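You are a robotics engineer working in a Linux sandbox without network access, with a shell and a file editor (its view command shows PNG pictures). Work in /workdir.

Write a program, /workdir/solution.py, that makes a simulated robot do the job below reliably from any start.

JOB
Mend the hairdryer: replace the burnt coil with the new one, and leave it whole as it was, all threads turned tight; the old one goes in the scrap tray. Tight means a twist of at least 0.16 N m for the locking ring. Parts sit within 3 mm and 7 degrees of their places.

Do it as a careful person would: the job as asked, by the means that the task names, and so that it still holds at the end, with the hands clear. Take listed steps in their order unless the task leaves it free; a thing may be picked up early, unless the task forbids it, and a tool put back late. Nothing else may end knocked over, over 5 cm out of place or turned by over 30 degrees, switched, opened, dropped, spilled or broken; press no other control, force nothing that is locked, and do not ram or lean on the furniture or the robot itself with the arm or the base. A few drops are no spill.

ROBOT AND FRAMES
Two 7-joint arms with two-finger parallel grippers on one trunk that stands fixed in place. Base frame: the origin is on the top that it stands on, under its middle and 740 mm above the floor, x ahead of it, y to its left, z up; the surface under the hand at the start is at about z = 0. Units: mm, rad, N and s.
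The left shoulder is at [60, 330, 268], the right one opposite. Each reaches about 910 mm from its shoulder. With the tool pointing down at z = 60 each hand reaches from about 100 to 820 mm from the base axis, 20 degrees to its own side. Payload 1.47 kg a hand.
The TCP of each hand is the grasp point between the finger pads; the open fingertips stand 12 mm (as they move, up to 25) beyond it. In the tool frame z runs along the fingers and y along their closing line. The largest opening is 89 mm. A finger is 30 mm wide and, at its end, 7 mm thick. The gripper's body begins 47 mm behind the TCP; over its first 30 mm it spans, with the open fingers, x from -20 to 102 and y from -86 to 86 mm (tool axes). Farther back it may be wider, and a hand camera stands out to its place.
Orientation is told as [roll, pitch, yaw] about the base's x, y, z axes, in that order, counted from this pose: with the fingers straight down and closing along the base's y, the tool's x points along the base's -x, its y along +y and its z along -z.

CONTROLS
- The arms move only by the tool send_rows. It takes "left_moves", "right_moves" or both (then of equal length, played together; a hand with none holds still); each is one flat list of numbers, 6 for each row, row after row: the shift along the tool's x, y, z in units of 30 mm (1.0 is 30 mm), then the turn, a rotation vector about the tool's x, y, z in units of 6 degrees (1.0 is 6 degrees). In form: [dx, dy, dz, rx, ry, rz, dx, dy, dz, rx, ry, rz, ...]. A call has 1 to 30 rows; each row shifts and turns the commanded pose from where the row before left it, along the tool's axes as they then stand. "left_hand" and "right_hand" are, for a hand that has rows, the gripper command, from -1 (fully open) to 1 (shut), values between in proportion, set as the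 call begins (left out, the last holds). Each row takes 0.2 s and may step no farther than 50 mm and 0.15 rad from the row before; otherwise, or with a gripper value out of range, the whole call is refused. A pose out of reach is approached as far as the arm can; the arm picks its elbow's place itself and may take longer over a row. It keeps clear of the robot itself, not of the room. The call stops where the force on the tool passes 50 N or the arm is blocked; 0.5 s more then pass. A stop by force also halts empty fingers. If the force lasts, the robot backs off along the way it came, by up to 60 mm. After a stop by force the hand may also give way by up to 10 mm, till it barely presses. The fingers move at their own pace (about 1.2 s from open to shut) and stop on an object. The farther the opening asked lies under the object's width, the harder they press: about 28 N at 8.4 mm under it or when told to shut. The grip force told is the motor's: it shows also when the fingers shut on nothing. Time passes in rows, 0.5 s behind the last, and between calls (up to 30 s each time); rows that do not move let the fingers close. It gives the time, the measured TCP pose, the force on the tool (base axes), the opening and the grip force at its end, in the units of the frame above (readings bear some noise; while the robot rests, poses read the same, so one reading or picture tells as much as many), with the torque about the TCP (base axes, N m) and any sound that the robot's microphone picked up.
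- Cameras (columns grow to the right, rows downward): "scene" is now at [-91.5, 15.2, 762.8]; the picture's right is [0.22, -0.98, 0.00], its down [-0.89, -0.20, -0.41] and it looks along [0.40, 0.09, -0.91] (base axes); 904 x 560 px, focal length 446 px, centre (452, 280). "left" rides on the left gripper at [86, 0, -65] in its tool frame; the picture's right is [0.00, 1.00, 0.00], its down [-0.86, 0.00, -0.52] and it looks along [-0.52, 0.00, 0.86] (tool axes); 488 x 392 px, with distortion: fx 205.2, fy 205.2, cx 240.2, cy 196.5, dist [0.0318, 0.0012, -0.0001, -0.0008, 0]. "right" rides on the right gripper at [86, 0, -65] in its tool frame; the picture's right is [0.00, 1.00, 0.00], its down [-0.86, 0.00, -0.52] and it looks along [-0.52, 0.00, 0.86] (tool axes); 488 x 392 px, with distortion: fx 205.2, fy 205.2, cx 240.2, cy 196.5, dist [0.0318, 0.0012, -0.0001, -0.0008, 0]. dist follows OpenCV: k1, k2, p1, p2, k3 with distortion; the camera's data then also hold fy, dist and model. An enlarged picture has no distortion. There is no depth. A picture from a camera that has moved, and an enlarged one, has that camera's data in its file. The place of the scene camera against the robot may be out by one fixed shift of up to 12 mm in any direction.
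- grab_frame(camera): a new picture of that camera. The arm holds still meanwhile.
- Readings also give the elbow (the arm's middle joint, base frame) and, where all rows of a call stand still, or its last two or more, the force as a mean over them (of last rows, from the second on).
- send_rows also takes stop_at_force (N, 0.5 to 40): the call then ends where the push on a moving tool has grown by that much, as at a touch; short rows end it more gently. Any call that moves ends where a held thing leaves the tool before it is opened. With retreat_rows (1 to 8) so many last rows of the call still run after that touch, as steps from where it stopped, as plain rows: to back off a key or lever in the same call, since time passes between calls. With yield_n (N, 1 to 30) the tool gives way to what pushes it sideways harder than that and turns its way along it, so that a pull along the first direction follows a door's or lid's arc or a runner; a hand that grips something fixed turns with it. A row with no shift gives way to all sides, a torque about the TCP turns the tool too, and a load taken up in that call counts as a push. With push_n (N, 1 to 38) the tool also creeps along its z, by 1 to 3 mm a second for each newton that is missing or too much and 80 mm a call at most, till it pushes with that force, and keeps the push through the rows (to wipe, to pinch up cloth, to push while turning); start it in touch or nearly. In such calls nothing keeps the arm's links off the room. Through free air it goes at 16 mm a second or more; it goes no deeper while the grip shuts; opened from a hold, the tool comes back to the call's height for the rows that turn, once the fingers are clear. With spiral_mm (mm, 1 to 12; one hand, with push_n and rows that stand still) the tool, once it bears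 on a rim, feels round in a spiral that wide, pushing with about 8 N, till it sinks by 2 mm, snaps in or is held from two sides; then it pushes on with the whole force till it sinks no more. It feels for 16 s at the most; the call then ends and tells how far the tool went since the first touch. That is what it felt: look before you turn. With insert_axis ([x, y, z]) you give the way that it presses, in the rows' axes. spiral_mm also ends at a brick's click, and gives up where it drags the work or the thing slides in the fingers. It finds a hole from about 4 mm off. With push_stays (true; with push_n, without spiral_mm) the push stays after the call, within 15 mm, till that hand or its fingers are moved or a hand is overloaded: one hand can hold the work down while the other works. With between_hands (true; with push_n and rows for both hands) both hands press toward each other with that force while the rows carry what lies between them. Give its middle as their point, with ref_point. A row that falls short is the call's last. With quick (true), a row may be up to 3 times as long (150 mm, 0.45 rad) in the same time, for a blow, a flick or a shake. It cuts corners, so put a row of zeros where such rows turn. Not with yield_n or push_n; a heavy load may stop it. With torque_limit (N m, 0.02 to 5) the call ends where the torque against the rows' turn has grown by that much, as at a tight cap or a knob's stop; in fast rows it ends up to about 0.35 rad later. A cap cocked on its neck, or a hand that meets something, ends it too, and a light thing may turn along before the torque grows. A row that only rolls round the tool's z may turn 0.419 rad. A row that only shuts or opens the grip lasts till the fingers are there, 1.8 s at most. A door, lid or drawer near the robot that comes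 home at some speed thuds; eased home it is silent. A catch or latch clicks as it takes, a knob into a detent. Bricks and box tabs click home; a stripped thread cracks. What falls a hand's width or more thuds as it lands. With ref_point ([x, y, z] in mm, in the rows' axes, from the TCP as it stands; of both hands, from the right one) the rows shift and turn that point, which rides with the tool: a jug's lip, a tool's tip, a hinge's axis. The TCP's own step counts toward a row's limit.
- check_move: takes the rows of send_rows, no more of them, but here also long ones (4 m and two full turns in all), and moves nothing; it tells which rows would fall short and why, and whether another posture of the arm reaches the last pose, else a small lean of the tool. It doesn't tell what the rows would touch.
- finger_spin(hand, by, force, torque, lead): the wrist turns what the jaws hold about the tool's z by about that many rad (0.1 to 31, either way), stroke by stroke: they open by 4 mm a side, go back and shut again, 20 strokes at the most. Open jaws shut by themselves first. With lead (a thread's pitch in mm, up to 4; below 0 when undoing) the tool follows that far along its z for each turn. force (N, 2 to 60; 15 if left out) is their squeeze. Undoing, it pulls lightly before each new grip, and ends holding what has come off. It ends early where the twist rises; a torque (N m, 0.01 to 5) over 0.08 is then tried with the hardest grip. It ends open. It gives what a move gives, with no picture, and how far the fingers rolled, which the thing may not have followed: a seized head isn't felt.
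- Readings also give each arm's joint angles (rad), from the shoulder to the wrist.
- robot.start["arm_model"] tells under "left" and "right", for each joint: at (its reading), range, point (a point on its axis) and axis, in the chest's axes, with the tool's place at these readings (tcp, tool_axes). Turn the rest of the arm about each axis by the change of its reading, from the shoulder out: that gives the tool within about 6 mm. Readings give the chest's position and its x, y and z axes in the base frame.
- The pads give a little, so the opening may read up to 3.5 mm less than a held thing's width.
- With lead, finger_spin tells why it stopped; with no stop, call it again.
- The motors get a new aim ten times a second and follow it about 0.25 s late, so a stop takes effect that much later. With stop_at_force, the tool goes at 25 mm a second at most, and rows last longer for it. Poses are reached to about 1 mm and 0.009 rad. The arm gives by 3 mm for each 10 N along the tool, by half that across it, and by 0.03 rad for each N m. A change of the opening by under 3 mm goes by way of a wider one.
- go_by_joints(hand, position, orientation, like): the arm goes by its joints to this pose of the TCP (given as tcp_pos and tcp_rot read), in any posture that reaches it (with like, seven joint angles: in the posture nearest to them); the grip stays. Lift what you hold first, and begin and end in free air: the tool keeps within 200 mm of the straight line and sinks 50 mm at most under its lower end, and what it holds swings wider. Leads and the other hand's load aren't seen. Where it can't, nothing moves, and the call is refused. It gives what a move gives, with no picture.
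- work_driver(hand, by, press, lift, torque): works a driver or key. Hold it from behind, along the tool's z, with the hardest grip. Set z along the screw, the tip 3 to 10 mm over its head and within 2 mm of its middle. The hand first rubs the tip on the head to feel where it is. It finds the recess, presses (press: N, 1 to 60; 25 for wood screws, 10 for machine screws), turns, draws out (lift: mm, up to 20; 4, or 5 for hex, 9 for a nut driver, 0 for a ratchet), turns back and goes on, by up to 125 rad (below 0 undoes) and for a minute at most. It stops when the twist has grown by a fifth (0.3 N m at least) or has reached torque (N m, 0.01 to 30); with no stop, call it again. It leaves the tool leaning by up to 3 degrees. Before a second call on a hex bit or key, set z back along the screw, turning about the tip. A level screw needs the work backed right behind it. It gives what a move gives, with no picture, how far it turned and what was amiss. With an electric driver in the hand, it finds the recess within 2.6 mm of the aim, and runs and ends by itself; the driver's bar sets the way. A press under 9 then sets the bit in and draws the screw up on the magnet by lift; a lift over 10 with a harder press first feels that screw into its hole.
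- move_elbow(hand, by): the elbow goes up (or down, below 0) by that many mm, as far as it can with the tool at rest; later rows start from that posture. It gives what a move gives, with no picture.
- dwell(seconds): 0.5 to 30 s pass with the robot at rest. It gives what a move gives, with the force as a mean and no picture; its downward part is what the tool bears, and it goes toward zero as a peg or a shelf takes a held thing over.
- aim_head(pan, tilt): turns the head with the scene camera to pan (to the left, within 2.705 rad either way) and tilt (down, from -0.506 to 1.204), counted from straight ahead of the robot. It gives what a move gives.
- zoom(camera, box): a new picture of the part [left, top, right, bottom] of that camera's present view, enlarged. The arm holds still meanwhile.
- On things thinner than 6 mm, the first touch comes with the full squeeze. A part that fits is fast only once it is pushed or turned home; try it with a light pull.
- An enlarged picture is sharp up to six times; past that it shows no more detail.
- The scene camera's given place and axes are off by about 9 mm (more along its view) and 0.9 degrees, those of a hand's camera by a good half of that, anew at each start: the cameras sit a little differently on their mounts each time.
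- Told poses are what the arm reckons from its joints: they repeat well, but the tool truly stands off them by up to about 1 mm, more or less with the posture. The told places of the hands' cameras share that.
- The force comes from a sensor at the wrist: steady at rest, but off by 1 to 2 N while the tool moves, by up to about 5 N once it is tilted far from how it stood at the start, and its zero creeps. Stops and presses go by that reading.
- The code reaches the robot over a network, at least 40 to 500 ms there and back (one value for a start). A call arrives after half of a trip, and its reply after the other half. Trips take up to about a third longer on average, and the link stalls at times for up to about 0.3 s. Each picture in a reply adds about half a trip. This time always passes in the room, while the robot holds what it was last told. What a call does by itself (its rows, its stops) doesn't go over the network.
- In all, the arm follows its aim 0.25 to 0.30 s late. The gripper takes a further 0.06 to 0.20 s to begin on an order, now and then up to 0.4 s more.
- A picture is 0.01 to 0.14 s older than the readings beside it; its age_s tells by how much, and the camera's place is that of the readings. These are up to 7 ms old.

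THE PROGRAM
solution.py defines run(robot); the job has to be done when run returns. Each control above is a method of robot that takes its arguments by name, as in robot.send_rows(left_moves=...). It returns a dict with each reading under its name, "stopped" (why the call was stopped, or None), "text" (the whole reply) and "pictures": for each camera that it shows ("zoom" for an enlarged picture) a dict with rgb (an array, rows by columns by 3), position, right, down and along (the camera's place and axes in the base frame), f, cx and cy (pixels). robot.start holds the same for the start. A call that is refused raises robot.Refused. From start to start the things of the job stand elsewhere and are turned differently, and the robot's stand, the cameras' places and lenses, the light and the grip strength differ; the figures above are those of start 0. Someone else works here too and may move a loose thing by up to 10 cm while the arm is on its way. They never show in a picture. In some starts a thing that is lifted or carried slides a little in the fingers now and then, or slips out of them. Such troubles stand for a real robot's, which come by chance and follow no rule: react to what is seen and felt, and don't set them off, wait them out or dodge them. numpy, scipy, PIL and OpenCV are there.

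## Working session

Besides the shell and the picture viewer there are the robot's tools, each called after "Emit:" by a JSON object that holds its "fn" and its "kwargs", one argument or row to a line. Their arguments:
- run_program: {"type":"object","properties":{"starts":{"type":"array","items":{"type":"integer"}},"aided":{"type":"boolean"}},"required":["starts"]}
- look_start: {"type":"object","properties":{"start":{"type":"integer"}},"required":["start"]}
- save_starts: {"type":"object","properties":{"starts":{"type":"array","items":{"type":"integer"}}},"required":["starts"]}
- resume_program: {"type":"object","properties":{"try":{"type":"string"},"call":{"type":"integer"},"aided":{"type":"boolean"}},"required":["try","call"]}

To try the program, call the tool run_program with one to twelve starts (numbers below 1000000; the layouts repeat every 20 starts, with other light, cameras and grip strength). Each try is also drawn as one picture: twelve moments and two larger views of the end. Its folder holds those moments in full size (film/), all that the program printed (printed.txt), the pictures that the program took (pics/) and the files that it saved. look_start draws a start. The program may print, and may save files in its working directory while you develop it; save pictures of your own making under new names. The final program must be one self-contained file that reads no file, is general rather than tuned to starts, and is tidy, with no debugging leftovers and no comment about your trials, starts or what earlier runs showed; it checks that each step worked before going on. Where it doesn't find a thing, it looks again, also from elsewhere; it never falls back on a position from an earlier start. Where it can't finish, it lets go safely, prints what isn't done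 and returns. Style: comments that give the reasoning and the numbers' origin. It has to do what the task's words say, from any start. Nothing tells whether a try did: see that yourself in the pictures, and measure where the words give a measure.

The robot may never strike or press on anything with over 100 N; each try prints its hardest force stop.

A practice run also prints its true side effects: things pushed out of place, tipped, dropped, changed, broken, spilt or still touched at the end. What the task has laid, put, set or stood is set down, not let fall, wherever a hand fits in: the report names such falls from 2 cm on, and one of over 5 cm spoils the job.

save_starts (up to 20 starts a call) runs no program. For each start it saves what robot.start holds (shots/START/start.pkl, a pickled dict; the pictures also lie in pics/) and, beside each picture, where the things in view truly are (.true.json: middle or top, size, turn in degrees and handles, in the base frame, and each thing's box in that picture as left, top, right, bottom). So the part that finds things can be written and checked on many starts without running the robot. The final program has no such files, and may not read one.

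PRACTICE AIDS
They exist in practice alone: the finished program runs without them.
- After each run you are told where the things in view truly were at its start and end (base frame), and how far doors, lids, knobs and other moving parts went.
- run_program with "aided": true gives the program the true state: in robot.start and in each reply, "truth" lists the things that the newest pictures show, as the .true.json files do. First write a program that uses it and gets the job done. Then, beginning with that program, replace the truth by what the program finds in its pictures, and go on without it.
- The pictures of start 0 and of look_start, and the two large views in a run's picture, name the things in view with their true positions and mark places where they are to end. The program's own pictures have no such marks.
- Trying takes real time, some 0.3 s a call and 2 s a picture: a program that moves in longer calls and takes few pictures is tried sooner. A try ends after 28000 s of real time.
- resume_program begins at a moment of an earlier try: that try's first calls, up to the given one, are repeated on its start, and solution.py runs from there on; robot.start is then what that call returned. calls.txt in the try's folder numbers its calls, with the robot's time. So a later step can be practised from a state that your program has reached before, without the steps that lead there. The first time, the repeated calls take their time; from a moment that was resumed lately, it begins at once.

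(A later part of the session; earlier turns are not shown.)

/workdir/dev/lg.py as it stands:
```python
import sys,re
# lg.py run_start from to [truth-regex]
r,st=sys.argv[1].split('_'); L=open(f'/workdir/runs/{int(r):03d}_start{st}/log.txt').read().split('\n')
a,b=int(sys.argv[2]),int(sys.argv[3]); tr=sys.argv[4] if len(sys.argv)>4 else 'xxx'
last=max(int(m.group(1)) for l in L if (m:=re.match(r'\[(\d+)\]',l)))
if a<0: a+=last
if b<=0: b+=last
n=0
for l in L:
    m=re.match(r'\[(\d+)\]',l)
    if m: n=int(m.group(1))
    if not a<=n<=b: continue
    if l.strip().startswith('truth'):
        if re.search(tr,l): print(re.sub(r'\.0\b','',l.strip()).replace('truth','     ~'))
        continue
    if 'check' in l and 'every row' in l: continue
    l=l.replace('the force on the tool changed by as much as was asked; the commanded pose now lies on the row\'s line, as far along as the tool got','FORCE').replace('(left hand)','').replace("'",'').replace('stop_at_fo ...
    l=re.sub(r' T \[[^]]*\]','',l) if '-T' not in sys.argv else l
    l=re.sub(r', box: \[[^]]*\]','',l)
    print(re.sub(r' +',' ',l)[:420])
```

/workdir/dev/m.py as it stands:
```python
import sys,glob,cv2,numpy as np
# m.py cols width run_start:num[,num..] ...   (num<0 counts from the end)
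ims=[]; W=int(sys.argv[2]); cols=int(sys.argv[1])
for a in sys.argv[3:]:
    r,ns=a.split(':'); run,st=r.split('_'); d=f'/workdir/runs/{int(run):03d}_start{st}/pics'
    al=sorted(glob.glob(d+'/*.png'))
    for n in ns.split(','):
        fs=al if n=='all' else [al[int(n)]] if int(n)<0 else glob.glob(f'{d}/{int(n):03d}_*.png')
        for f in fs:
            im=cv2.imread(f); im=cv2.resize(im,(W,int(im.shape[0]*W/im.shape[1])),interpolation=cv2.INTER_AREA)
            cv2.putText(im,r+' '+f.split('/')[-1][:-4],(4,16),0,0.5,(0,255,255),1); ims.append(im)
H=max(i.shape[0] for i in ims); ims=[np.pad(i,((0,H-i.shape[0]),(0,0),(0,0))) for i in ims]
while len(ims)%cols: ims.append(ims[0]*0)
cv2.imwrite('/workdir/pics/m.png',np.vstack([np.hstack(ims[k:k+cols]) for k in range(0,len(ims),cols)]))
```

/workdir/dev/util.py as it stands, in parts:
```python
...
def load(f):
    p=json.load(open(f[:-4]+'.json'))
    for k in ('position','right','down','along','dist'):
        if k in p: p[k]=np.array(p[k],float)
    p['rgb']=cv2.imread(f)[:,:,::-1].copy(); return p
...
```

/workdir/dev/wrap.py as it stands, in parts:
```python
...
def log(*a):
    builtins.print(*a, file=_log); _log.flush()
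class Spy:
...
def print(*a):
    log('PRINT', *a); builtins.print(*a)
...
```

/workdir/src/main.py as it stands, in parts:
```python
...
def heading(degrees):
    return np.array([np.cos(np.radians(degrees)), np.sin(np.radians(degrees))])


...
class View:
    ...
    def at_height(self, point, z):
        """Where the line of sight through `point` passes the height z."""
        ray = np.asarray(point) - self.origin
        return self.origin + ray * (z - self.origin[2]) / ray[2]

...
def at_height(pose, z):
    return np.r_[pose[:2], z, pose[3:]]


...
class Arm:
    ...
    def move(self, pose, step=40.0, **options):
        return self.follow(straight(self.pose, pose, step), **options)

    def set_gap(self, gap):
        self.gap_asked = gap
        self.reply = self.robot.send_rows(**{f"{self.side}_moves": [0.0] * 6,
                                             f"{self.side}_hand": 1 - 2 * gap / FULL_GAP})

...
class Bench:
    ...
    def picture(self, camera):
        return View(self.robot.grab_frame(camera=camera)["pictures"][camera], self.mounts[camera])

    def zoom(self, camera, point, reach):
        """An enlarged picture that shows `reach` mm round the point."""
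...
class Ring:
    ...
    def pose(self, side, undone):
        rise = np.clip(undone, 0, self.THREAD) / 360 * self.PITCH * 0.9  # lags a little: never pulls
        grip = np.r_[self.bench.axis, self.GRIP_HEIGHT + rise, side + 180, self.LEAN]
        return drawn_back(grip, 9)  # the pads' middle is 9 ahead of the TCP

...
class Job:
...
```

View /workdir/pics/m.png

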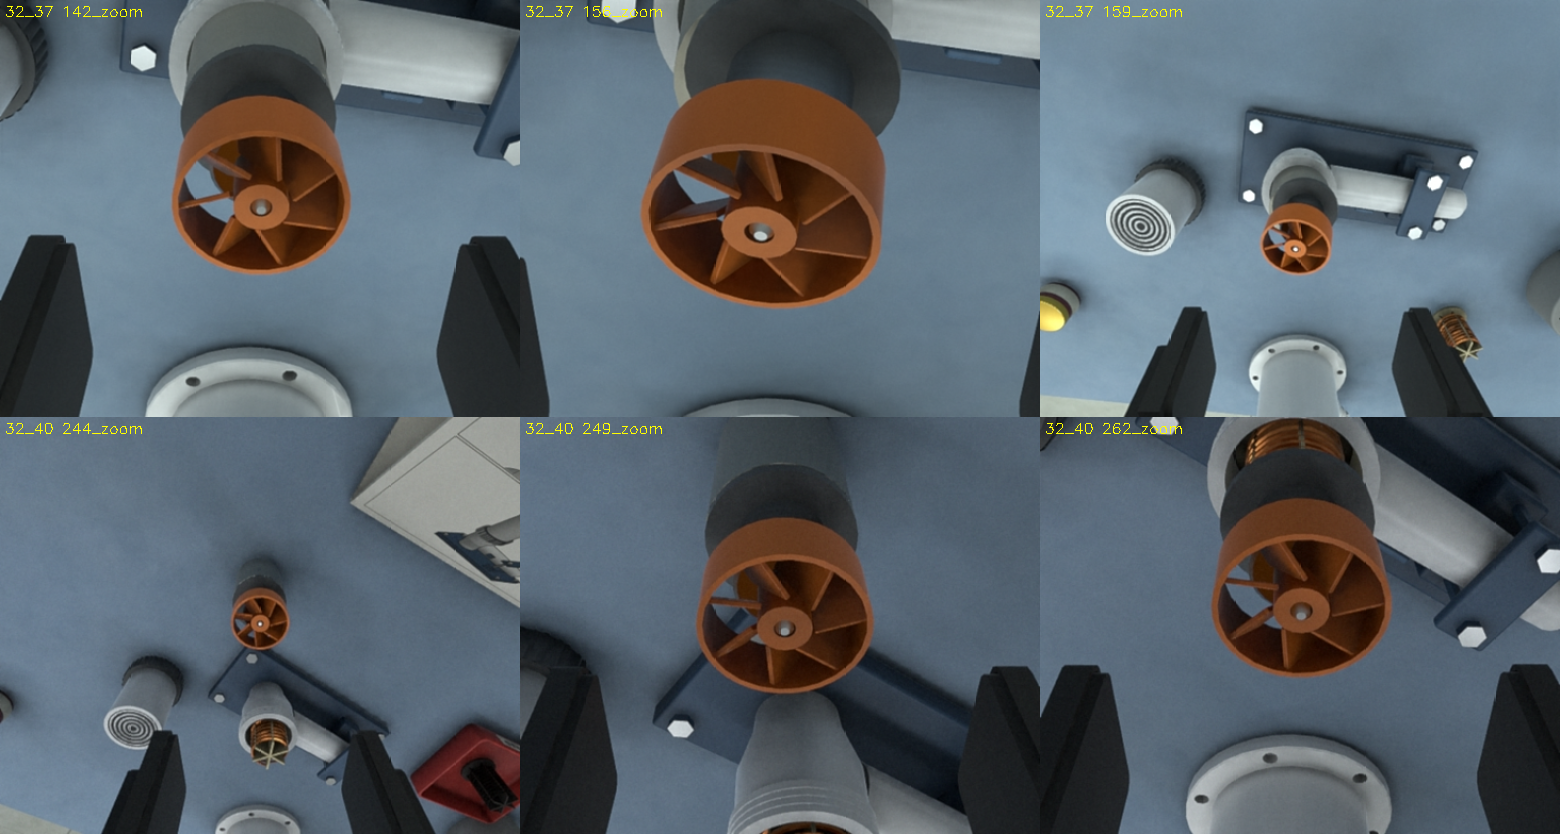

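```bash
cd /workdir && ls shots | head -30; python3 - <<'E'
import json,glob
f=sorted(glob.glob('/workdir/shots/0/**/*.true.json',recursive=True))
print(f)
for g in f[:3]:
    d=json.load(open(g))
    print(g)
    for t in (d if isinstance(d,list) else d.get('things',d)): print('  ',json.dumps(t)[:400])
E
grep -h "truth" runs/0*/log.txt | grep -E "shield|motor|fan" | sort | uniq | awk '{k=$2 $3; if(c[k]++<3) print}' | head -30
```

```text
0
1
10
11
12
13
14
15
16
17
18
19
2
3
4
5
6
7
8
9
['/workdir/shots/0/pics/000_left.true.json', '/workdir/shots/0/pics/000_right.true.json', '/workdir/shots/0/pics/000_scene.true.json']
/workdir/shots/0/pics/000_left.true.json
   {"name": "coil", "centre": [162.0, 265.0, 27.0], "size": [41.0, 41.0, 54.0], "yaw": -152.0, "tilt": 0, "foot_top_z": [0.0, 54.0]}
   {"name": "rear shell", "centre": [315.0, 279.0, 114.0], "size": [54.0, 54.0, 78.0], "yaw": -135.0, "tilt": 0, "foot_top_z": [75.0, 153.0], "box": [-19, -11, 89, 70]}
   {"name": "locking ring", "centre": [315.0, 279.0, 74.0], "size": [62.0, 62.0, 17.0], "yaw": -135.0, "tilt": 0, "foot_top_z": [65.0, 82.0], "box": [38, 2, 103, 76]}
   {"name": "scrap", "top": [150.0, 32.0, 4.0], "size": [124.0, 104.0], "yaw": 53.0}
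   {"name": "leaflet", "centre": [438.0, -40.0, 133.0], "size": [420.0, 193.0, 265.0], "yaw": -127.0, "tilt": 0, "foot_top_z": [0.0, 265.0], "box": [-12, 110, 86, 257]}
   {"name": "jam pot", "centre": [350.0, 583.0, 18.0], "size": [43.0, 43.0, 35.0], "yaw": -149.0, "tilt": 0, "foot_top_z": [0.0, 35.0], "box": [296, 60, 333, 96]}
   {"name": "scrap tray", "centre": [150.0, 32.0, 15.0], "size": [130.0, 110.0, 30.0], "yaw": 53.0, "tilt": 0, "foot_top_z": [0.0, 30.0]}
/workdir/shots/0/pics/000_right.true.json
   {"name": "coil", "centre": [162.0, 265.0, 27.0], "size": [41.0, 41.0, 54.0], "yaw": -152.0, "tilt": 0, "foot_top_z": [0.0, 54.0]}
   {"name": "rear shell", "centre": [315.0, 279.0, 114.0], "size": [54.0, 54.0, 78.0], "yaw": -135.0, "tilt": 0, "foot_top_z": [75.0, 153.0], "box": [397, 41, 494, 103]}
   {"name": "locking ring", "centre": [315.0, 279.0, 74.0], "size": [62.0, 62.0, 17.0], "yaw": -135.0, "tilt": 0, "foot_top_z": [65.0, 82.0], "box": [385, 42, 443, 101]}
   {"name": "scrap", "top": [150.0, 32.0, 4.0], "size": [124.0, 104.0], "yaw": 53.0}
   {"name": "leaflet", "centre": [438.0, -40.0, 133.0], "size": [420.0, 193.0, 265.0], "yaw": -127.0, "tilt": 0, "foot_top_z": [0.0, 265.0], "box": [-18, 3, 309, 345]}
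   {"name": "jam pot", "centre": [350.0, 583.0, 18.0], "size": [43.0, 43.0, 35.0], "yaw": -149.0, "tilt": 0, "foot_top_z": [0.0, 35.0]}
   {"name": "scrap tray", "centre": [150.0, 32.0, 15.0], "size": [130.0, 110.0, 30.0], "yaw": 53.0, "tilt": 0, "foot_top_z": [0.0, 30.0], "box": [234, -1, 247, 5]}
/workdir/shots/0/pics/000_scene.true.json
   {"name": "coil", "centre": [162.0, 265.0, 27.0], "size": [41.0, 41.0, 54.0], "yaw": -152.0, "tilt": 0, "foot_top_z": [0.0, 54.0], "box": [337, 283, 364, 313]}
   {"name": "rear shell", "centre": [315.0, 279.0, 114.0], "size": [54.0, 54.0, 78.0], "yaw": -135.0, "tilt": 0, "foot_top_z": [75.0, 153.0], "box": [339, 171, 376, 219]}
   {"name": "locking ring", "centre": [315.0, 279.0, 74.0], "size": [62.0, 62.0, 17.0], "yaw": -135.0, "tilt": 0, "foot_top_z": [65.0, 82.0], "box": [345, 197, 381, 227]}
   {"name": "scrap", "top": [150.0, 32.0, 4.0], "size": [124.0, 104.0], "yaw": 53.0}
   {"name": "leaflet", "centre": [438.0, -40.0, 133.0], "size": [420.0, 193.0, 265.0], "yaw": -127.0, "tilt": 0, "foot_top_z": [0.0, 265.0], "box": [436, 65, 713, 313]}
   {"name": "jam pot", "centre": [350.0, 583.0, 18.0], "size": [43.0, 43.0, 35.0], "yaw": -149.0, "tilt": 0, "foot_top_z": [0.0, 35.0], "box": [215, 169, 244, 196]}
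   {"name": "scrap tray", "centre": [150.0, 32.0, 15.0], "size": [130.0, 110.0, 30.0], "yaw": 53.0, "tilt": 0, "foot_top_z": [0.0, 30.0], "box": [430, 287, 524, 375]}
        truth fan motor [279.0, 102.0, 123.0] [41.0, 41.0, 46.0] yaw -134.0 tilt 0 [100.0, 146.0]
        truth fan motor [279.0, 102.0, 123.0] [41.0, 41.0, 46.0] yaw -135.0 tilt 0 [100.0, 146.0]
        truth fan motor [279.0, 104.0, 123.0] [41.0, 41.0, 46.0] yaw -135.0 tilt 0 [100.0, 146.0]
        truth fan wheel [279.0, 102.0, 138.0] [38.0, 37.0, 15.0] yaw -133.0 tilt 0 [130.0, 145.0]
        truth fan wheel [279.0, 102.0, 138.0] [38.0, 37.0, 15.0] yaw -135.0 tilt 0 [130.0, 145.0]
        truth fan wheel [279.0, 104.0, 138.0] [38.0, 37.0, 15.0] yaw -135.0 tilt 0 [130.0, 145.0]
        truth heat shield [279.0, 102.0, 77.0] [41.0, 41.0, 55.0] yaw -135.0 tilt 0 [49.0, 104.0]
        truth heat shield [279.0, 104.0, 77.0] [41.0, 41.0, 55.0] yaw -135.0 tilt 0 [49.0, 104.0]
        truth heat shield [279.0, 173.0, 77.0] [41.0, 41.0, 55.0] yaw -135.0 tilt 0 [49.0, 104.0]
```

```bash
cd /workdir && ls runs | head -40 | tr '\n' ' '; ls dev pics; cat dev/t1.py; cat dev/build.sh
```

```text
002_start0 003_start1 004_start1 005_start1 006_start1 007_start1 008_start1 009_start1 010_start1 011_start1 012_start1 013_start1 014_start17 015_start17 016_start1 017_start1 018_start0 018_start12 018_start13 018_start15 018_start17 018_start19 018_start2 018_start9 019_start1 019_start15 019_start2 019_start9 020_start1 020_start15 020_start2 020_start9 021_start0 021_start1 021_start2 021_start3 021_start4 021_start5 021_start6 021_start7 dev:
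build.sh
c1.py
c2.py
c3.py
collect.py
d1.py
d2.py
d3.py
e1.py
lg.py
lib.py
m.py
main_v22.py
main_v27.py
main_v32.py
mk.sh
mock.py
mont.py
r1.py
r2.py
r3.py
reach.py
st.py
t1.py
t2.py
t3.py
t4.py
t5.py
tl.sh
util.py
v.py
wrap.py

pics:
m.png
m0.png
m12.png
m16.png
m4.png
m8.png


# ---- test: topple the new coil on purpose, then let the program stand it up
def _test(robot):
    job = Job(robot); bench, arm = job.bench, job.arm
    bench.survey()
    rng = np.random.default_rng(int(robot.start['pictures']['scene']['rgb'].sum()) % 9973)
    for k in range(4):
        def grab(part, likely):
            if not bench.find(part, likely): return job.carry(part, False, [])
            job.take(part, *job.line_up(part)); return True
        job.persist(NEW_COIL, grab)
        for _ in range(200):
            spot = np.r_[bench.axis + rng.uniform(90, 260) * heading(rng.uniform(0, 360)), 0]
            pose = np.r_[spot[:2], 85, bearing(spot[:2] - SHOULDER) + 180 + rng.uniform(-150, 150), -52]
            if apart(spot, SHOULDER) > 180 and bench.is_vacant(spot, NEW_COIL, 70) and bench.table.is_bare(spot, 40) and room([pose], hand_balls(57), bench.obstacles()) > 15 and bench.go(pose): break
        arm.move(at_height(pose, 50), step=3, stop_at_force=4)
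        arm.set_gap(60); arm.move(np.r_[pose[:2], 120, pose[3], 0])
        log('TEST dropped at', pose.round())
        def attempt(part, likely):
            if bench.find(part, likely): return True
            log('TEST lies', bench.feet[part], bench.facing[part])
            job.carry(part, False, []); log('TEST hold', bench.hold)
        likely = job.recover(NEW_COIL); bench.feet[NEW_COIL] = likely[-1]
        job.persist(NEW_COIL, attempt)
        log('TEST stands', bench.feet[NEW_COIL])
def run(robot):
    try: _test(Spy(robot))
    except Exception:
        log(traceback.format_exc()); builtins.print(traceback.format_exc()[-300:])
#!/bin/bash
cd /workdir; cat src/main.py dev/wrap.py "$@" > solution.py; python3 -m py_compile solution.py
```

```bash
cd /workdir && cat dev/util.py; python3 dev/lg.py 032_46 205 232 | cut -c1-200; python3 dev/st.py 032 | cut -c1-220
```

```text
import json,glob,cv2,numpy as np,pickle
np.set_printoptions(precision=2,suppress=True,linewidth=150)
def load(f):
    p=json.load(open(f[:-4]+'.json'))
    for k in ('position','right','down','along','dist'):
        if k in p: p[k]=np.array(p[k],float)
    p['rgb']=cv2.imread(f)[:,:,::-1].copy(); return p
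def runpic(run,n):
    return load(glob.glob(f'/workdir/runs/{run:03d}_*/pics/{n:03d}_*.png')[0])
def proj(p,P):
    d=np.asarray(P,float)-p['position']; z=d@p['along']; x=d@p['right']/z; y=d@p['down']/z
    if 'dist' in p:
        k1,k2,p1,p2,k3=p['dist']; r=x*x+y*y; g=1+k1*r+k2*r*r
        x,y=x*g+2*p1*x*y+p2*(r+2*x*x),y*g+p1*(r+2*y*y)+2*p2*x*y
    return np.stack([p['cx']+p['f']*x,p['cy']+p.get('fy',p['f'])*y],-1)
def truth(i):
    T={}
    for f in glob.glob(f'/workdir/shots/{i}/pics/*.true.json'):
        for t in json.load(open(f))['things']: T[t['name']]=t
    return T
[205] line_up/approach/go n=4 t=342.5 [472.9 352.4 123.6] [ 0.2 -0.1 -177.1] F [0.3, 0.3, 0.0] gap 73.9 0.1 
[207] zoom line_up/look_for/zoom {left}
 match grille_shade 0.84 [472.49 352.74 78. ] 0
[208] fit/take n=1 t=343.9 [472.3 352.4 116.1] [ 0.2 0.1 -176.6] F [0.1, 0.1, -0.1] gap 73.9 0.0 
[209] fit/take n=11 {saf: 5} t=346.8 [472.4 352.9 64.4] [ 0. -0.1 -176.8] F [-0.2, 0.6, -0.4] gap 73.9 0.0 
[210] fit/take/set_gap n=1 {g: 0.12} t=348.5 [472.4 352.9 64.5] [ -0.1 -0.1 -176.8] F [-0.1, 0.2, 0.2] gap 49.9 27.5 
[211] fit/take n=8 {saf: 12} t=350.9 [472.3 353.3 104.4] [ 0. -0.1 -176.8] F [-0.1, 0.5, -0.6] gap 49.9 27.9 
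[213] put/approach/go n=15 t=354.8 [421.3 243.2 252.3] [ 0. -0.1 166.5] F [-0.4, 0.5, -1.2] gap 49.9 28.1 
[215] fit/put/lower n=30 {saf: 4} t=361.7 [422.2 243.9 162.8] [ 0. -0.1 166.4] F [-0.2, 0.6, -0.4] gap 49.9 27.3 
[216] fit/put/lower n=9 {saf: 4} t=364.4 [421.7 244. 139.5] [ -0.1 -0.1 166.5] F [-0.3, 0.2, 0.6] gap 49.9 28.0 STOP stopped in row 9 : FORCE 
[217] fit/put/set_gap n=1 {g: -0.66} t=365.9 [421.7 244. 139.5] [ 0. -0.1 166.5] F [0.3, 0.4, 0.2] gap 73.9 0.0 
[218] fit/put n=4 t=367.5 [421. 244.4 199.1] [ 0. 0. 166.5] F [0.0, 0.4, -0.3] gap 73.9 0.0 
[219] zoom stands_at/look_for/zoom {left}
 match grille_shade 0.85 [421.86 244.3 153. ] 0
[221] head_looks/travel/go n=13 t=371.3 [369.2 400.4 349.4] [ 0.2 0.1 -135.3] F [0.1, 0.4, 0.1] gap 73.9 0.0 
[222] close_up/look_round/head_looks n=0 {pan: 0.22, tilt: 1.15} t=372.5 [369.3 400.3 349.4] [ 0.2 0.1 -134.8] F [0.2, 0.7, -0.1] gap 73.9 0.0 
[223] grab_frame look_round/head_looks/picture {scene}
 match leaflet_shade 0.88 [496.23 69.44 0. ] 312
[224] zoom close_up/look_round/zoom {scene}
 match star_shade 0.17 [471.65 537.1 54. ] 0
[225] do_up/take_stance/set_gap n=1 {g: -0.71} t=374.7 [369.5 400.2 350. ] [ 0.2 0.1 -134.8] F [0.0, 0.1, 0.0] gap 76.1 0.1 
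[228] take_stance/travel/go n=12 t=378.2 [421.6 244.7 197.9] [ -0.2 0.1 -114.9] F [0.2, 0.0, -0.5] gap 76.1 0.1 
[229] close_up/do_up/take_stance n=7 t=380.3 [468.3 343.5 168.7] [ 0.5 -51.9 -115.3] F [-0.3, -0.4, -0.8] gap 76.1 0.1 
[230] close_up/do_up/take_stance n=3 t=381.7 [437.3 280. 113.2] [ 0.4 -52. -115.1] F [-0.3, 0.6, -0.8] gap 76.1 0.0 
[231] close_up/do_up/take_stance n=9 {saf: 10} t=384.2 [424.4 251.1 89.2] [ -0.3 -52.3 -114.7] F [-0.7, 0.6, -0.9] gap 76.1 0.1 
[232] turn_in/open_and_swing/swing n=7 t=386.3 [418.7 251.1 88.8] [ 0. -52.1 -70.2] F [-0.6, 0.7, 0.6] gap 76.1 0.1 
032_start0 minscore 0.54 res [0.7, 0.6, 0.1, 0.1] touch [65, 58, 61, 57, 102, 108, 163, 140] spir 0 F 7 [] chk 66 oor 0 creep 5 []
032_start2 minscore 0.6 res [0.6, 0.6, 0.2, 0.2] touch [65, 58, 61, 102, 107, 162, 140] spir 1 F 6 [] chk 48 oor 0 creep 2 ['Once more: the motor stack slipped from the fingers.']
032_start20 minscore 0.57 res [1.0, 0.4, 0.2, 0.2] touch [65, 58, 61, 57, 102, 108, 163, 140] spir 0 F 11 [] chk 58 oor 0 creep 14 []
032_start24 minscore 0.6 res [0.2, 0.7, 0.2, 0.2] touch [65, 59, 65, 102, 108, 163, 141] spir 0 F 6 [] chk 45 oor 0 creep 8 []
032_start30 minscore 0.54 res [0.6, 1.1, 0.2, 0.2] touch [65, 59, 61, 58, 102, 107, 163, 140] spir 0 F 8 [] chk 67 oor 0 creep 1 []
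032_start37 minscore 0.18 res [] touch [65] spir 0 F 7 [] chk 32 oor 0 creep 0 ['Once more: the motor stack slipped from the fingers.', 'Stopped: the motor stack is not to be seen anywhere.', 'Not done: take out fan, mot
032_start4 minscore 0.58 res [0.3, 0.4, 0.2, 0.2] touch [65, 58, 66, 101, 108, 163, 140] spir 0 F 5 [] chk 45 oor 0 creep 7 []
032_start40 minscore 0.58 res [1.4, 5.2, 0.9, 0.1, 0.1] touch [65, 58, 65, 57, 102, 127, 107, 171, 140] spir 1 F 6 [] chk 67 oor 0 creep 2 ['Once more: the motor stack does not stand as it was pu']
032_start45 minscore 0.53 res [0.6, 0.2, 0.1, 0.1] touch [66, 59, 61, 75, 102, 107, 163, 140] spir 0 F 6 [] chk 50 oor 0 creep 24 []
032_start46 minscore 0.59 res [0.6, 0.8, 0.1, 0.1] touch [65, 58, 61, 102, 108, 163, 140] spir 0 F 7 [] chk 45 oor 0 creep 2 []
```

```bash
cd /workdir && python3 dev/lg.py 032_46 176 204 | cut -c1-200
```

```text
[176] fit/put/lower n=19 {saf: 4} t=300.8 [422.1 243.8 101.9] [ 0.2 0.2 151.9] F [-0.1, 0.2, 0.6] gap 31.9 25.4 STOP stopped in row 19 : FORCE 
[177] fit/put/set_gap n=1 {g: -0.28} t=302.4 [422.1 243.8 101.9] [ 0.2 0.2 151.9] F [0.2, 0.3, -0.4] gap 56.9 0.1 
[178] fit/put n=3 t=303.7 [420.9 243.8 144.7] [ -0.2 -0.1 151.9] F [0.1, -0.3, 0.1] gap 56.9 0.1 
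[179] zoom stands_at/look_for/zoom {left}
 match star_shade 0.66 [422.28 243.97 99. ] 44
[181] find/hover/go n=9 t=306.7 [353. 341.5 236. ] [ -0.2 0.2 -177.6] F [0.5, 0.1, -0.5] gap 56.9 0.2 
[182] zoom find/look_for/zoom {left}
 match fan_shade 0.59 [353.59 341.81 96. ] 0
[183] fit/line_up/set_gap n=1 {g: -0.46} t=308.4 [353.2 341.4 236. ] [ -0.2 0.1 -177.7] F [0.0, 0.0, -0.1] gap 64.8 0.2 
[185] line_up/approach/go n=12 t=311.7 [353.3 342. 142.8] [ -0.2 0. -117.7] F [-0.1, 0.7, -0.1] gap 64.8 0.2 
[187] zoom line_up/look_for/zoom {left}
 match fan_shade 0.67 [353.48 342.1 96. ] 0
[188] fit/take n=1 t=313.1 [353.9 342.1 134.2] [ -0.1 0. -117.7] F [-0.1, 0.3, -0.2] gap 64.8 0.0 
[189] fit/take n=16 {saf: 5} t=317.1 [353.7 341.7 58.3] [ -0.1 -0.1 -117.7] F [0.4, 0.7, 0.0] gap 64.8 0.0 
[190] fit/take/set_gap n=1 {g: 0.33} t=318.8 [353.6 341.7 58.5] [ -0.1 0. -117.7] F [-0.2, 0.8, 0.5] gap 40.8 27.7 
[191] fit/take n=3 {saf: 12} t=320.1 [352.9 341.7 69.2] [ -0.1 0. -117.7] F [-0.4, 0.5, -0.6] gap 40.8 27.8 
[192] fit/take n=3 {saf: 12} t=321.5 [353.6 342.7 79.9] [ -0.1 0. -117.7] F [-0.2, 0.3, -1.0] gap 40.8 27.6 
[194] put/approach/go n=23 t=327.0 [421.6 244.9 182.6] [ -0.1 0.1 166.5] F [-0.2, 0.5, -0.6] gap 40.8 27.8 
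[196] fit/put/lower n=27 {saf: 4} t=333.5 [420.7 244.7 107.6] [ -0.1 0.1 166.5] F [-0.5, 0.9, 0.3] gap 40.8 27.8 STOP stopped in row 27 : FORCE 
[197] fit/put/set_gap n=1 {g: -0.46} t=334.8 [420.7 244.7 107.5] [ -0.1 0.1 166.5] F [-0.2, 0.4, -0.1] gap 64.8 0.1 
[198] fit/put n=6 t=336.8 [421. 244.1 191.3] [ 0.1 -0.1 166.5] F [-0.4, 0.1, 0.0] gap 64.8 0.0 
[199] zoom stands_at/look_for/zoom {left}
 match fan_shade 0.66 [421.11 244.74 145. ] 0
[201] find/hover/go n=6 t=339.2 [472.9 353.3 217.7] [ 0.2 -0.1 -177.1] F [-0.1, 0.5, 0.0] gap 64.8 0.2 
[202] zoom find/look_for/zoom {left}
 match grille_shade 0.85 [471.98 352.36 78. ] 0
[203] fit/line_up/set_gap n=1 {g: -0.66} t=340.6 [472.9 353.4 217.6] [ 0.2 -0.1 -177.1] F [0.2, 0.1, 0.0] gap 73.9 0.2 
```

```bash
cd /workdir && cat > dev/t6.py <<'E'


# ---- experiment: the held stack with and without its shield
def _test(robot):
    robot.start.setdefault('pictures', {})
    if 'left' not in robot.start['pictures']: robot.start['pictures']['left'] = robot.grab_frame(camera='left')['pictures']['left']
    job = Job(robot); bench, arm = job.bench, job.arm
    base = np.r_[353.5, 342.0, 0, arm.pose[3], 0]
    def weigh(tag):
        for s in (1, 1, 2):
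            r = robot.dwell(seconds=s); log('WEIGH', tag, s, r['left_wrist_force'])
    arm.move(at_height(base, 120))
    arm.move(at_height(base, 53), step=3, stop_at_force=5); weigh('empty')
    arm.move(at_height(base, 44), step=1, stop_at_force=3); log('PALM', arm.position)
    arm.move(at_height(base, 53), step=3)
    arm.set_gap(30)
    arm.move(at_height(base, 95), step=5); weigh('whole')
    bench.picture('left')
    arm.move(at_height(base, 49), step=3, stop_at_force=4); arm.set_gap(65)
    for z in (72, 76, 78, 80, 82):
        arm.move(at_height(base, z), step=5); arm.set_gap(30)
        arm.move(at_height(base, z + 42), step=5); weigh(z)
        bench.picture('left')
        arm.move(at_height(base, z - 4), step=3, stop_at_force=4); arm.set_gap(65)
    arm.move(at_height(base, 78), step=5); arm.set_gap(30)
    arm.move(at_height(base, 150), step=5); bench.picture('left')
    arm.move(at_height(base, 230), step=25); bench.picture('left')
    side = base + np.r_[-40 * heading(base[3]), 0, 0, 0]
    arm.move(at_height(side, 150)); bench.picture('left')
    side = base + np.r_[60 * heading(base[3]), 0, 0, 0]
    arm.move(at_height(side, 150)); bench.picture('left')
def run(robot):
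    try: _test(Spy(robot))
    except Exception:
        log(traceback.format_exc()); builtins.print(traceback.format_exc()[-300:])
E
dev/build.sh dev/t6.py
```

```text
(no output)
```

Emit:
{"fn": "resume_program", "kwargs": {
  "try": "032_start46",
  "call": 188,
  "aided": true
}}

```text
start 46: the program ran to its end; ended at 442 s after 71 calls; force stops 0; side effects: hk motor is still touched; picture: runs/033_start46/film.png
truly, at the start (base frame, mm): coil middle [187.0, 110.0, 27.0], turned 132.0 degrees; rear shell middle [421.0, 244.0, 114.0], turned -135.0 degrees; locking ring middle [421.0, 244.0, 74.0], turned -135.0 degrees; scrap top [202.0, -74.0, 4.0], turned -135.0 degrees; leaflet middle [552.0, -12.0, 133.0], turned -137.0 degrees; scrap tray middle [202.0, -74.0, 15.0], turned -135.0 degrees; jam pot middle [456.0, 548.0, 18.0], turned -149.0 degrees
truly, at the end (base frame, mm): coil middle [422.0, 244.0, 72.0], turned 163.0 degrees; heat shield middle [352.0, 342.0, 28.0], turned -59.0 degrees; fan motor middle [325.0, 289.0, 146.0], turned -61.0 degrees; fan wheel middle [325.0, 289.0, 160.0], turned -60.0 degrees; rear shell middle [472.0, 353.0, 39.0], turned -118.0 degrees; locking ring middle [472.0, 352.0, 9.0], turned -118.0 degrees; burnt coil middle [202.0, -76.0, 31.0], turned 168.0 degrees; scrap top [202.0, -74.0, 4.0], turned -135.0 degrees; jam pot middle [456.0, 548.0, 18.0], turned -149.0 degrees; leaflet middle [552.0, -12.0, 133.0], turned -137.0 degrees; scrap tray middle [202.0, -74.0, 15.0], turned -135.0 degrees
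```

```bash
cd /workdir && grep -E "WEIGH|PALM|STOP|truth (heat|fan m)" runs/033_start46/log.txt | cut -c1-190; ls runs/033_start46/pics | grep png | tail -12; python3 dev/m.py 4 488 33_46:-10,-9,-8,-7,-6,-5,-4,-3,-2,-1
```

```text
        truth heat shield [353.0, 342.0, 28.0] [41.0, 41.0, 55.0] yaw -59.0 tilt 0 [0.0, 55.0]
        truth fan motor [353.0, 342.0, 74.0] [41.0, 41.0, 46.0] yaw -59.0 tilt 0 [51.0, 97.0]
WEIGH empty 1 [-0.2, 0.7, -0.2]
WEIGH empty 1 [-0.2, 0.5, 0.2]
WEIGH empty 2 [0.0, 0.5, 0.1]
[7] _test n=9 {'stop_at_force': 3} t=327.4 [353.3 341.7  50.5] [  -0.1    0.  -117.7] F [-0.3, -0.1, 0.7] T [0.01, -0.03, 0.01] gap 64.8 0.0 STOP stopped in row 5 (left hand): the force on t
PALM [353.3 341.7  50.5]
WEIGH whole 1 [-0.2, 0.3, -1.1]
WEIGH whole 1 [-0.4, 0.2, -1.0]
WEIGH whole 2 [-0.4, 0.1, -0.8]
        truth heat shield [353.0, 342.0, 70.0] [41.0, 41.0, 55.0] yaw -59.0 tilt 0 [43.0, 98.0]
        truth fan motor [353.0, 341.0, 117.0] [41.0, 41.0, 46.0] yaw -59.0 tilt 0 [94.0, 140.0]
[15] _test n=16 {'stop_at_force': 4} t=343.0 [353.5 341.8  52.5] [  -0.1    0.  -117.7] F [-0.2, 0.6, 0.5] T [-0.05, -0.04, 0.02] gap 40.8 27.9 STOP stopped in row 16 (left hand): the force 
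WEIGH 72 1 [-0.1, 0.4, -0.8]
WEIGH 72 1 [-0.5, 0.8, -0.8]
WEIGH 72 2 [-0.3, 0.3, -1.0]
        truth heat shield [353.0, 342.0, 70.0] [41.0, 41.0, 55.0] yaw -59.0 tilt 0 [42.0, 97.0]
        truth fan motor [353.0, 342.0, 116.0] [41.0, 41.0, 46.0] yaw -59.0 tilt 0 [93.0, 139.0]
[24] _test n=16 {'stop_at_force': 4} t=360.2 [353.2 341.9  72.2] [  -0.1    0.  -117.7] F [0.0, 0.3, 0.3] T [0.0, -0.01, 0.02] gap 40.8 28.1 STOP stopped in row 16 (left hand): the force on 
WEIGH 76 1 [0.4, 0.4, -0.9]
WEIGH 76 1 [0.1, 0.5, -0.9]
WEIGH 76 2 [0.2, 0.6, -0.8]
        truth heat shield [353.0, 342.0, 70.0] [41.0, 41.0, 55.0] yaw -59.0 tilt 0 [43.0, 98.0]
        truth fan motor [353.0, 342.0, 117.0] [41.0, 41.0, 46.0] yaw -59.0 tilt 0 [94.0, 140.0]
[33] _test n=16 {'stop_at_force': 4} t=377.3 [353.3 342.3  75.8] [  -0.1    0.  -117.7] F [-0.3, 0.7, 0.4] T [-0.07, -0.03, 0.01] gap 40.8 27.3 STOP stopped in row 16 (left hand): the force 
WEIGH 78 1 [-0.4, 0.5, -0.8]
WEIGH 78 1 [-0.2, 0.3, -0.5]
WEIGH 78 2 [-0.8, 0.5, -0.5]
        truth heat shield [353.0, 341.0, 28.0] [41.0, 41.0, 55.0] yaw -59.0 tilt 0 [0.0, 55.0]
        truth fan motor [353.0, 341.0, 116.0] [41.0, 41.0, 46.0] yaw -59.0 tilt 0 [93.0, 140.0]
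[42] _test n=16 {'stop_at_force': 4} t=394.1 [353.8 342.1  78.8] [   0.2    0.  -117.7] F [-0.6, 0.2, 1.0] T [0.0, -0.06, 0.01] gap 40.3 26.5 STOP stopped in row 16 (left hand): the force on
WEIGH 80 1 [-0.5, 0.4, -0.8]
WEIGH 80 1 [0.0, 0.2, -0.7]
WEIGH 80 2 [-0.4, 0.5, -1.1]
        truth heat shield [353.0, 341.0, 28.0] [41.0, 41.0, 55.0] yaw -59.0 tilt 0 [0.0, 55.0]
        truth fan motor [353.0, 342.0, 116.0] [41.0, 41.0, 46.0] yaw -60.0 tilt 0 [92.0, 139.0]
[51] _test n=16 {'stop_at_force': 4} t=411.2 [353.4 342.4  80. ] [   0.2    0.  -117.7] F [-0.3, 0.4, 0.4] T [-0.06, -0.04, 0.02] gap 40.3 25.1 STOP stopped in row 16 (left hand): the force 
WEIGH 82 1 [-0.1, 0.4, -0.4]
WEIGH 82 1 [-0.5, 0.4, -0.4]
WEIGH 82 2 [-0.5, 0.4, -0.2]
        truth heat shield [354.0, 341.0, 28.0] [41.0, 41.0, 55.0] yaw -59.0 tilt 0 [0.0, 55.0]
        truth fan motor [354.0, 342.0, 74.0] [41.0, 41.0, 46.0] yaw -61.0 tilt 0 [51.0, 97.0]
[60] _test n=16 {'stop_at_force': 4} t=428.6 [354.2 341.9  83.4] [   0.1    0.1 -117.7] F [-0.1, -0.1, 0.8] T [-0.01, -0.02, 0.01] gap 37.7 21.9 STOP stopped in row 16 (left hand): the force
        truth heat shield [352.0, 342.0, 28.0] [41.0, 41.0, 55.0] yaw -59.0 tilt 0 [0.0, 55.0]
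        truth fan motor [353.0, 342.0, 146.0] [41.0, 41.0, 46.0] yaw -61.0 tilt 0 [123.0, 169.0]
        truth heat shield [352.0, 342.0, 28.0] [41.0, 41.0, 55.0] yaw -59.0 tilt 0 [0.0, 55.0]
        truth fan motor [353.0, 342.0, 226.0] [41.0, 41.0, 46.0] yaw -61.0 tilt 0 [203.0, 249.0]
        truth heat shield [352.0, 342.0, 28.0] [41.0, 41.0, 55.0] yaw -59.0 tilt 0 [0.0, 55.0]
        truth fan motor [371.0, 377.0, 145.0] [41.0, 41.0, 46.0] yaw -61.0 tilt 0 [122.0, 168.0]
        truth heat shield [352.0, 342.0, 28.0] [41.0, 41.0, 55.0] yaw -59.0 tilt 0 [0.0, 55.0]
        truth fan motor [325.0, 289.0, 145.0] [41.0, 41.0, 46.0] yaw -61.0 tilt 0 [122.0, 169.0]
225_left.png
239_left.png
249_left.png
259_left.png
269_left.png
279_left.png
289_left.png
295_left.png
297_left.png
299_left.png
301_left.png
```

View /workdir/pics/m.png

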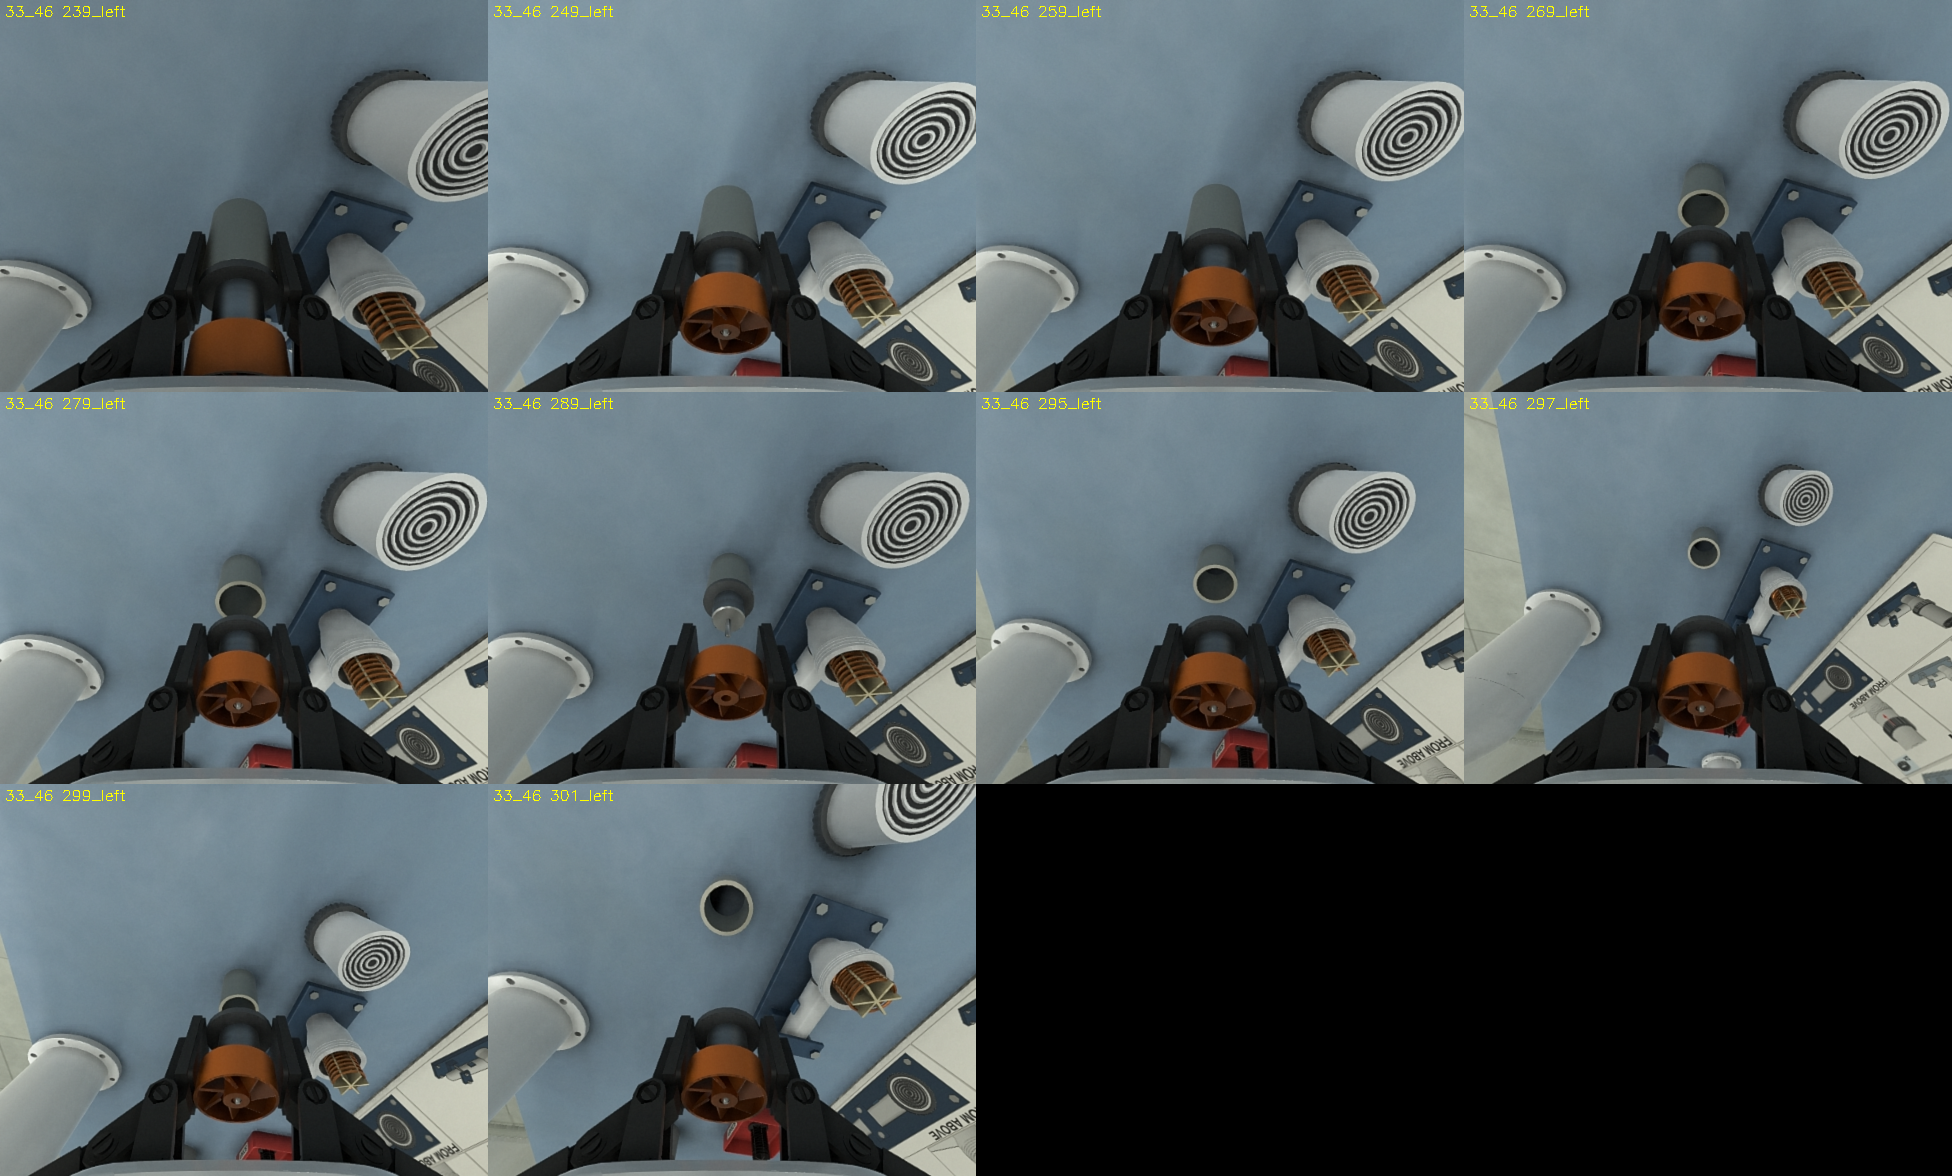

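```bash
cd /workdir && cat > dev/t6.py <<'E'


# ---- experiment: square up a cocked motor
def _test(robot):
    robot.start.setdefault('pictures', {})
    if 'left' not in robot.start['pictures']: robot.start['pictures']['left'] = robot.grab_frame(camera='left')['pictures']['left']
    job = Job(robot); bench, arm = job.bench, job.arm
    base = np.r_[279.2, 173.6, 0, arm.pose[3], 0]
    arm.set_gap(65); arm.move(at_height(base, 191))
    def look(): bench.zoom('left', np.r_[base[:2], 125], 55)
    look()
    for turn in (0, 90):
        base[3] += turn
        arm.move(at_height(base, 191)); look()
        arm.move(at_height(base, 112), step=5, stop_at_force=5)
        arm.set_gap(36); arm.set_gap(65)
        arm.move(at_height(base, 191)); look()
def run(robot):
    try: _test(Spy(robot))
    except Exception:
        log(traceback.format_exc()); builtins.print(traceback.format_exc()[-300:])
E
dev/build.sh dev/t6.py
```

```text
(no output)
```

Emit:
{"fn": "resume_program", "kwargs": {
  "try": "032_start37",
  "call": 127,
  "aided": true
}}

```text
start 37: the program ran to its end; ended at 243 s after 18 calls; force stops 0; side effects: none; picture: runs/034_start37/film.png
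truly, at the start (base frame, mm): coil middle [26.0, 135.0, 27.0], turned 143.0 degrees; rear shell middle [279.0, 173.0, 114.0], turned -135.0 degrees; locking ring middle [279.0, 173.0, 74.0], turned -135.0 degrees; scrap top [60.0, -145.0, 4.0], turned -135.0 degrees; leaflet middle [538.0, 17.0, 133.0], turned -136.0 degrees; jam pot middle [315.0, 477.0, 18.0], turned -149.0 degrees
truly, at the end (base frame, mm): coil middle [26.0, 135.0, 27.0], turned 143.0 degrees; heat shield middle [279.0, 174.0, 77.0], turned -141.0 degrees; fan motor middle [279.0, 174.0, 125.0], turned -139.0 degrees; fan wheel middle [278.0, 177.0, 139.0], turned -174.0 degrees; rear shell middle [329.0, 283.0, 39.0], turned -95.0 degrees; locking ring middle [329.0, 282.0, 9.0], turned -93.0 degrees; burnt coil middle [279.0, 173.0, 72.0], turned -134.0 degrees; scrap top [60.0, -145.0, 4.0], turned -135.0 degrees; leaflet middle [538.0, 17.0, 133.0], turned -136.0 degrees; jam pot middle [315.0, 477.0, 18.0], turned -149.0 degrees; scrap tray middle [60.0, -145.0, 15.0], turned -135.0 degrees
```

```bash
cd /workdir && python3 dev/lg.py 034_37 0 100 'heat|fan' | cut -c1-170; python3 dev/m.py 5 390 34_37:-5,-4,-3,-2,-1
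```

```text
[1] grab_frame _test {left}
     ~ heat shield [279, 173, 77] [41, 41, 55] yaw -144 tilt 0 [49, 104]
     ~ fan motor [280, 172, 125] [41, 41, 46] yaw -144 tilt 13 [97, 154]
     ~ fan wheel [279, 176, 139] [38, 37, 15] yaw -179 tilt 13 [127, 151]
[2] _test/set_gap n=1 {g: -0.46} t=213.9 [279.5 173.7 178.6] [ 0. 0. 144.6] F [-0.1, 0.2, 0.2] gap 65.1 0.0 
[3] _test n=1 t=214.7 [278.7 174. 191.3] [ 0. 0. 144.6] F [0.4, -0.2, 0.3] gap 65.1 0.0 
[4] zoom _test/look/zoom {left}
     ~ heat shield [279, 173, 77] [41, 41, 55] yaw -144 tilt 0 [49, 104]
     ~ fan motor [280, 172, 125] [41, 41, 46] yaw -144 tilt 13 [97, 154]
     ~ fan wheel [279, 176, 139] [38, 37, 15] yaw -179 tilt 13 [127, 151]
[5] _test n=1 t=215.7 [278.8 173.5 191.4] [ 0. 0. 144.6] F [0.2, -0.1, 0.5] gap 65.1 0.1 
[6] zoom _test/look/zoom {left}
     ~ heat shield [279, 173, 77] [41, 41, 55] yaw -144 tilt 0 [49, 104]
     ~ fan motor [280, 172, 125] [41, 41, 46] yaw -144 tilt 13 [97, 154]
     ~ fan wheel [279, 176, 139] [38, 37, 15] yaw -179 tilt 13 [127, 151]
[7] _test n=16 {saf: 5} t=219.7 [279.4 173.4 111.8] [ 0. -0.1 144.6] F [0.2, 0.1, 0.2] gap 65.1 0.1 
[8] _test/set_gap n=1 {g: 0.19} t=225.3 [279.6 173.4 112.2] [ -0.1 -0.1 144.5] F [0.2, 0.2, 0.5] gap 41.5 12.8 
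[9] _test/set_gap n=1 {g: -0.46} t=226.8 [279.6 173.4 112.2] [ -0.1 -0.1 144.5] F [0.3, 0.0, 0.3] gap 64.8 0.1 
[10] _test n=2 t=227.8 [278.9 173.1 190.9] [ -0.1 0.1 144.6] F [0.3, -0.1, 0.5] gap 64.8 0.0 
[11] zoom _test/look/zoom {left}
     ~ heat shield [280, 173, 77] [41, 41, 55] yaw -141 tilt 0 [49, 104]
     ~ fan motor [280, 173, 125] [41, 41, 46] yaw -140 tilt 11 [97, 153]
     ~ fan wheel [280, 177, 139] [38, 37, 15] yaw -176 tilt 11 [128, 150]
[12] _test n=12 t=231.0 [279.2 173.3 190.4] [ -0.2 0.1 -125.5] F [0.2, -0.2, 0.3] gap 64.8 0.0 
[13] zoom _test/look/zoom {left}
     ~ heat shield [280, 173, 77] [41, 41, 55] yaw -141 tilt 0 [49, 104]
     ~ fan motor [280, 173, 125] [41, 41, 46] yaw -140 tilt 11 [97, 153]
     ~ fan wheel [280, 177, 139] [38, 37, 15] yaw -176 tilt 11 [128, 150]
[14] _test n=16 {saf: 5} t=235.0 [279.2 173.6 111.6] [ 0. -0.2 -125.7] F [0.2, 0.0, 0.4] gap 64.8 0.1 
[15] _test/set_gap n=1 {g: 0.19} t=240.6 [279.2 173.6 111.9] [ -0.1 -0.2 -125.7] F [-0.1, 0.2, 0.4] gap 41.5 13.3 
[16] _test/set_gap n=1 {g: -0.46} t=242.1 [279.2 173.6 111.8] [ -0.2 -0.2 -125.7] F [0.0, 0.2, 0.2] gap 64.8 0.0 
[17] _test n=2 t=243.1 [279.6 173.9 191.5] [ 0.1 -0.2 -125.7] F [0.2, 0.2, 0.3] gap 64.8 0.0 
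[18] zoom _test/look/zoom {left}
     ~ heat shield [279, 174, 77] [41, 41, 55] yaw -141 tilt 0 [49, 104]
     ~ fan motor [279, 174, 125] [41, 41, 46] yaw -139 tilt 11 [97, 153]
     ~ fan wheel [278, 177, 139] [38, 37, 15] yaw -174 tilt 11 [128, 150]
```

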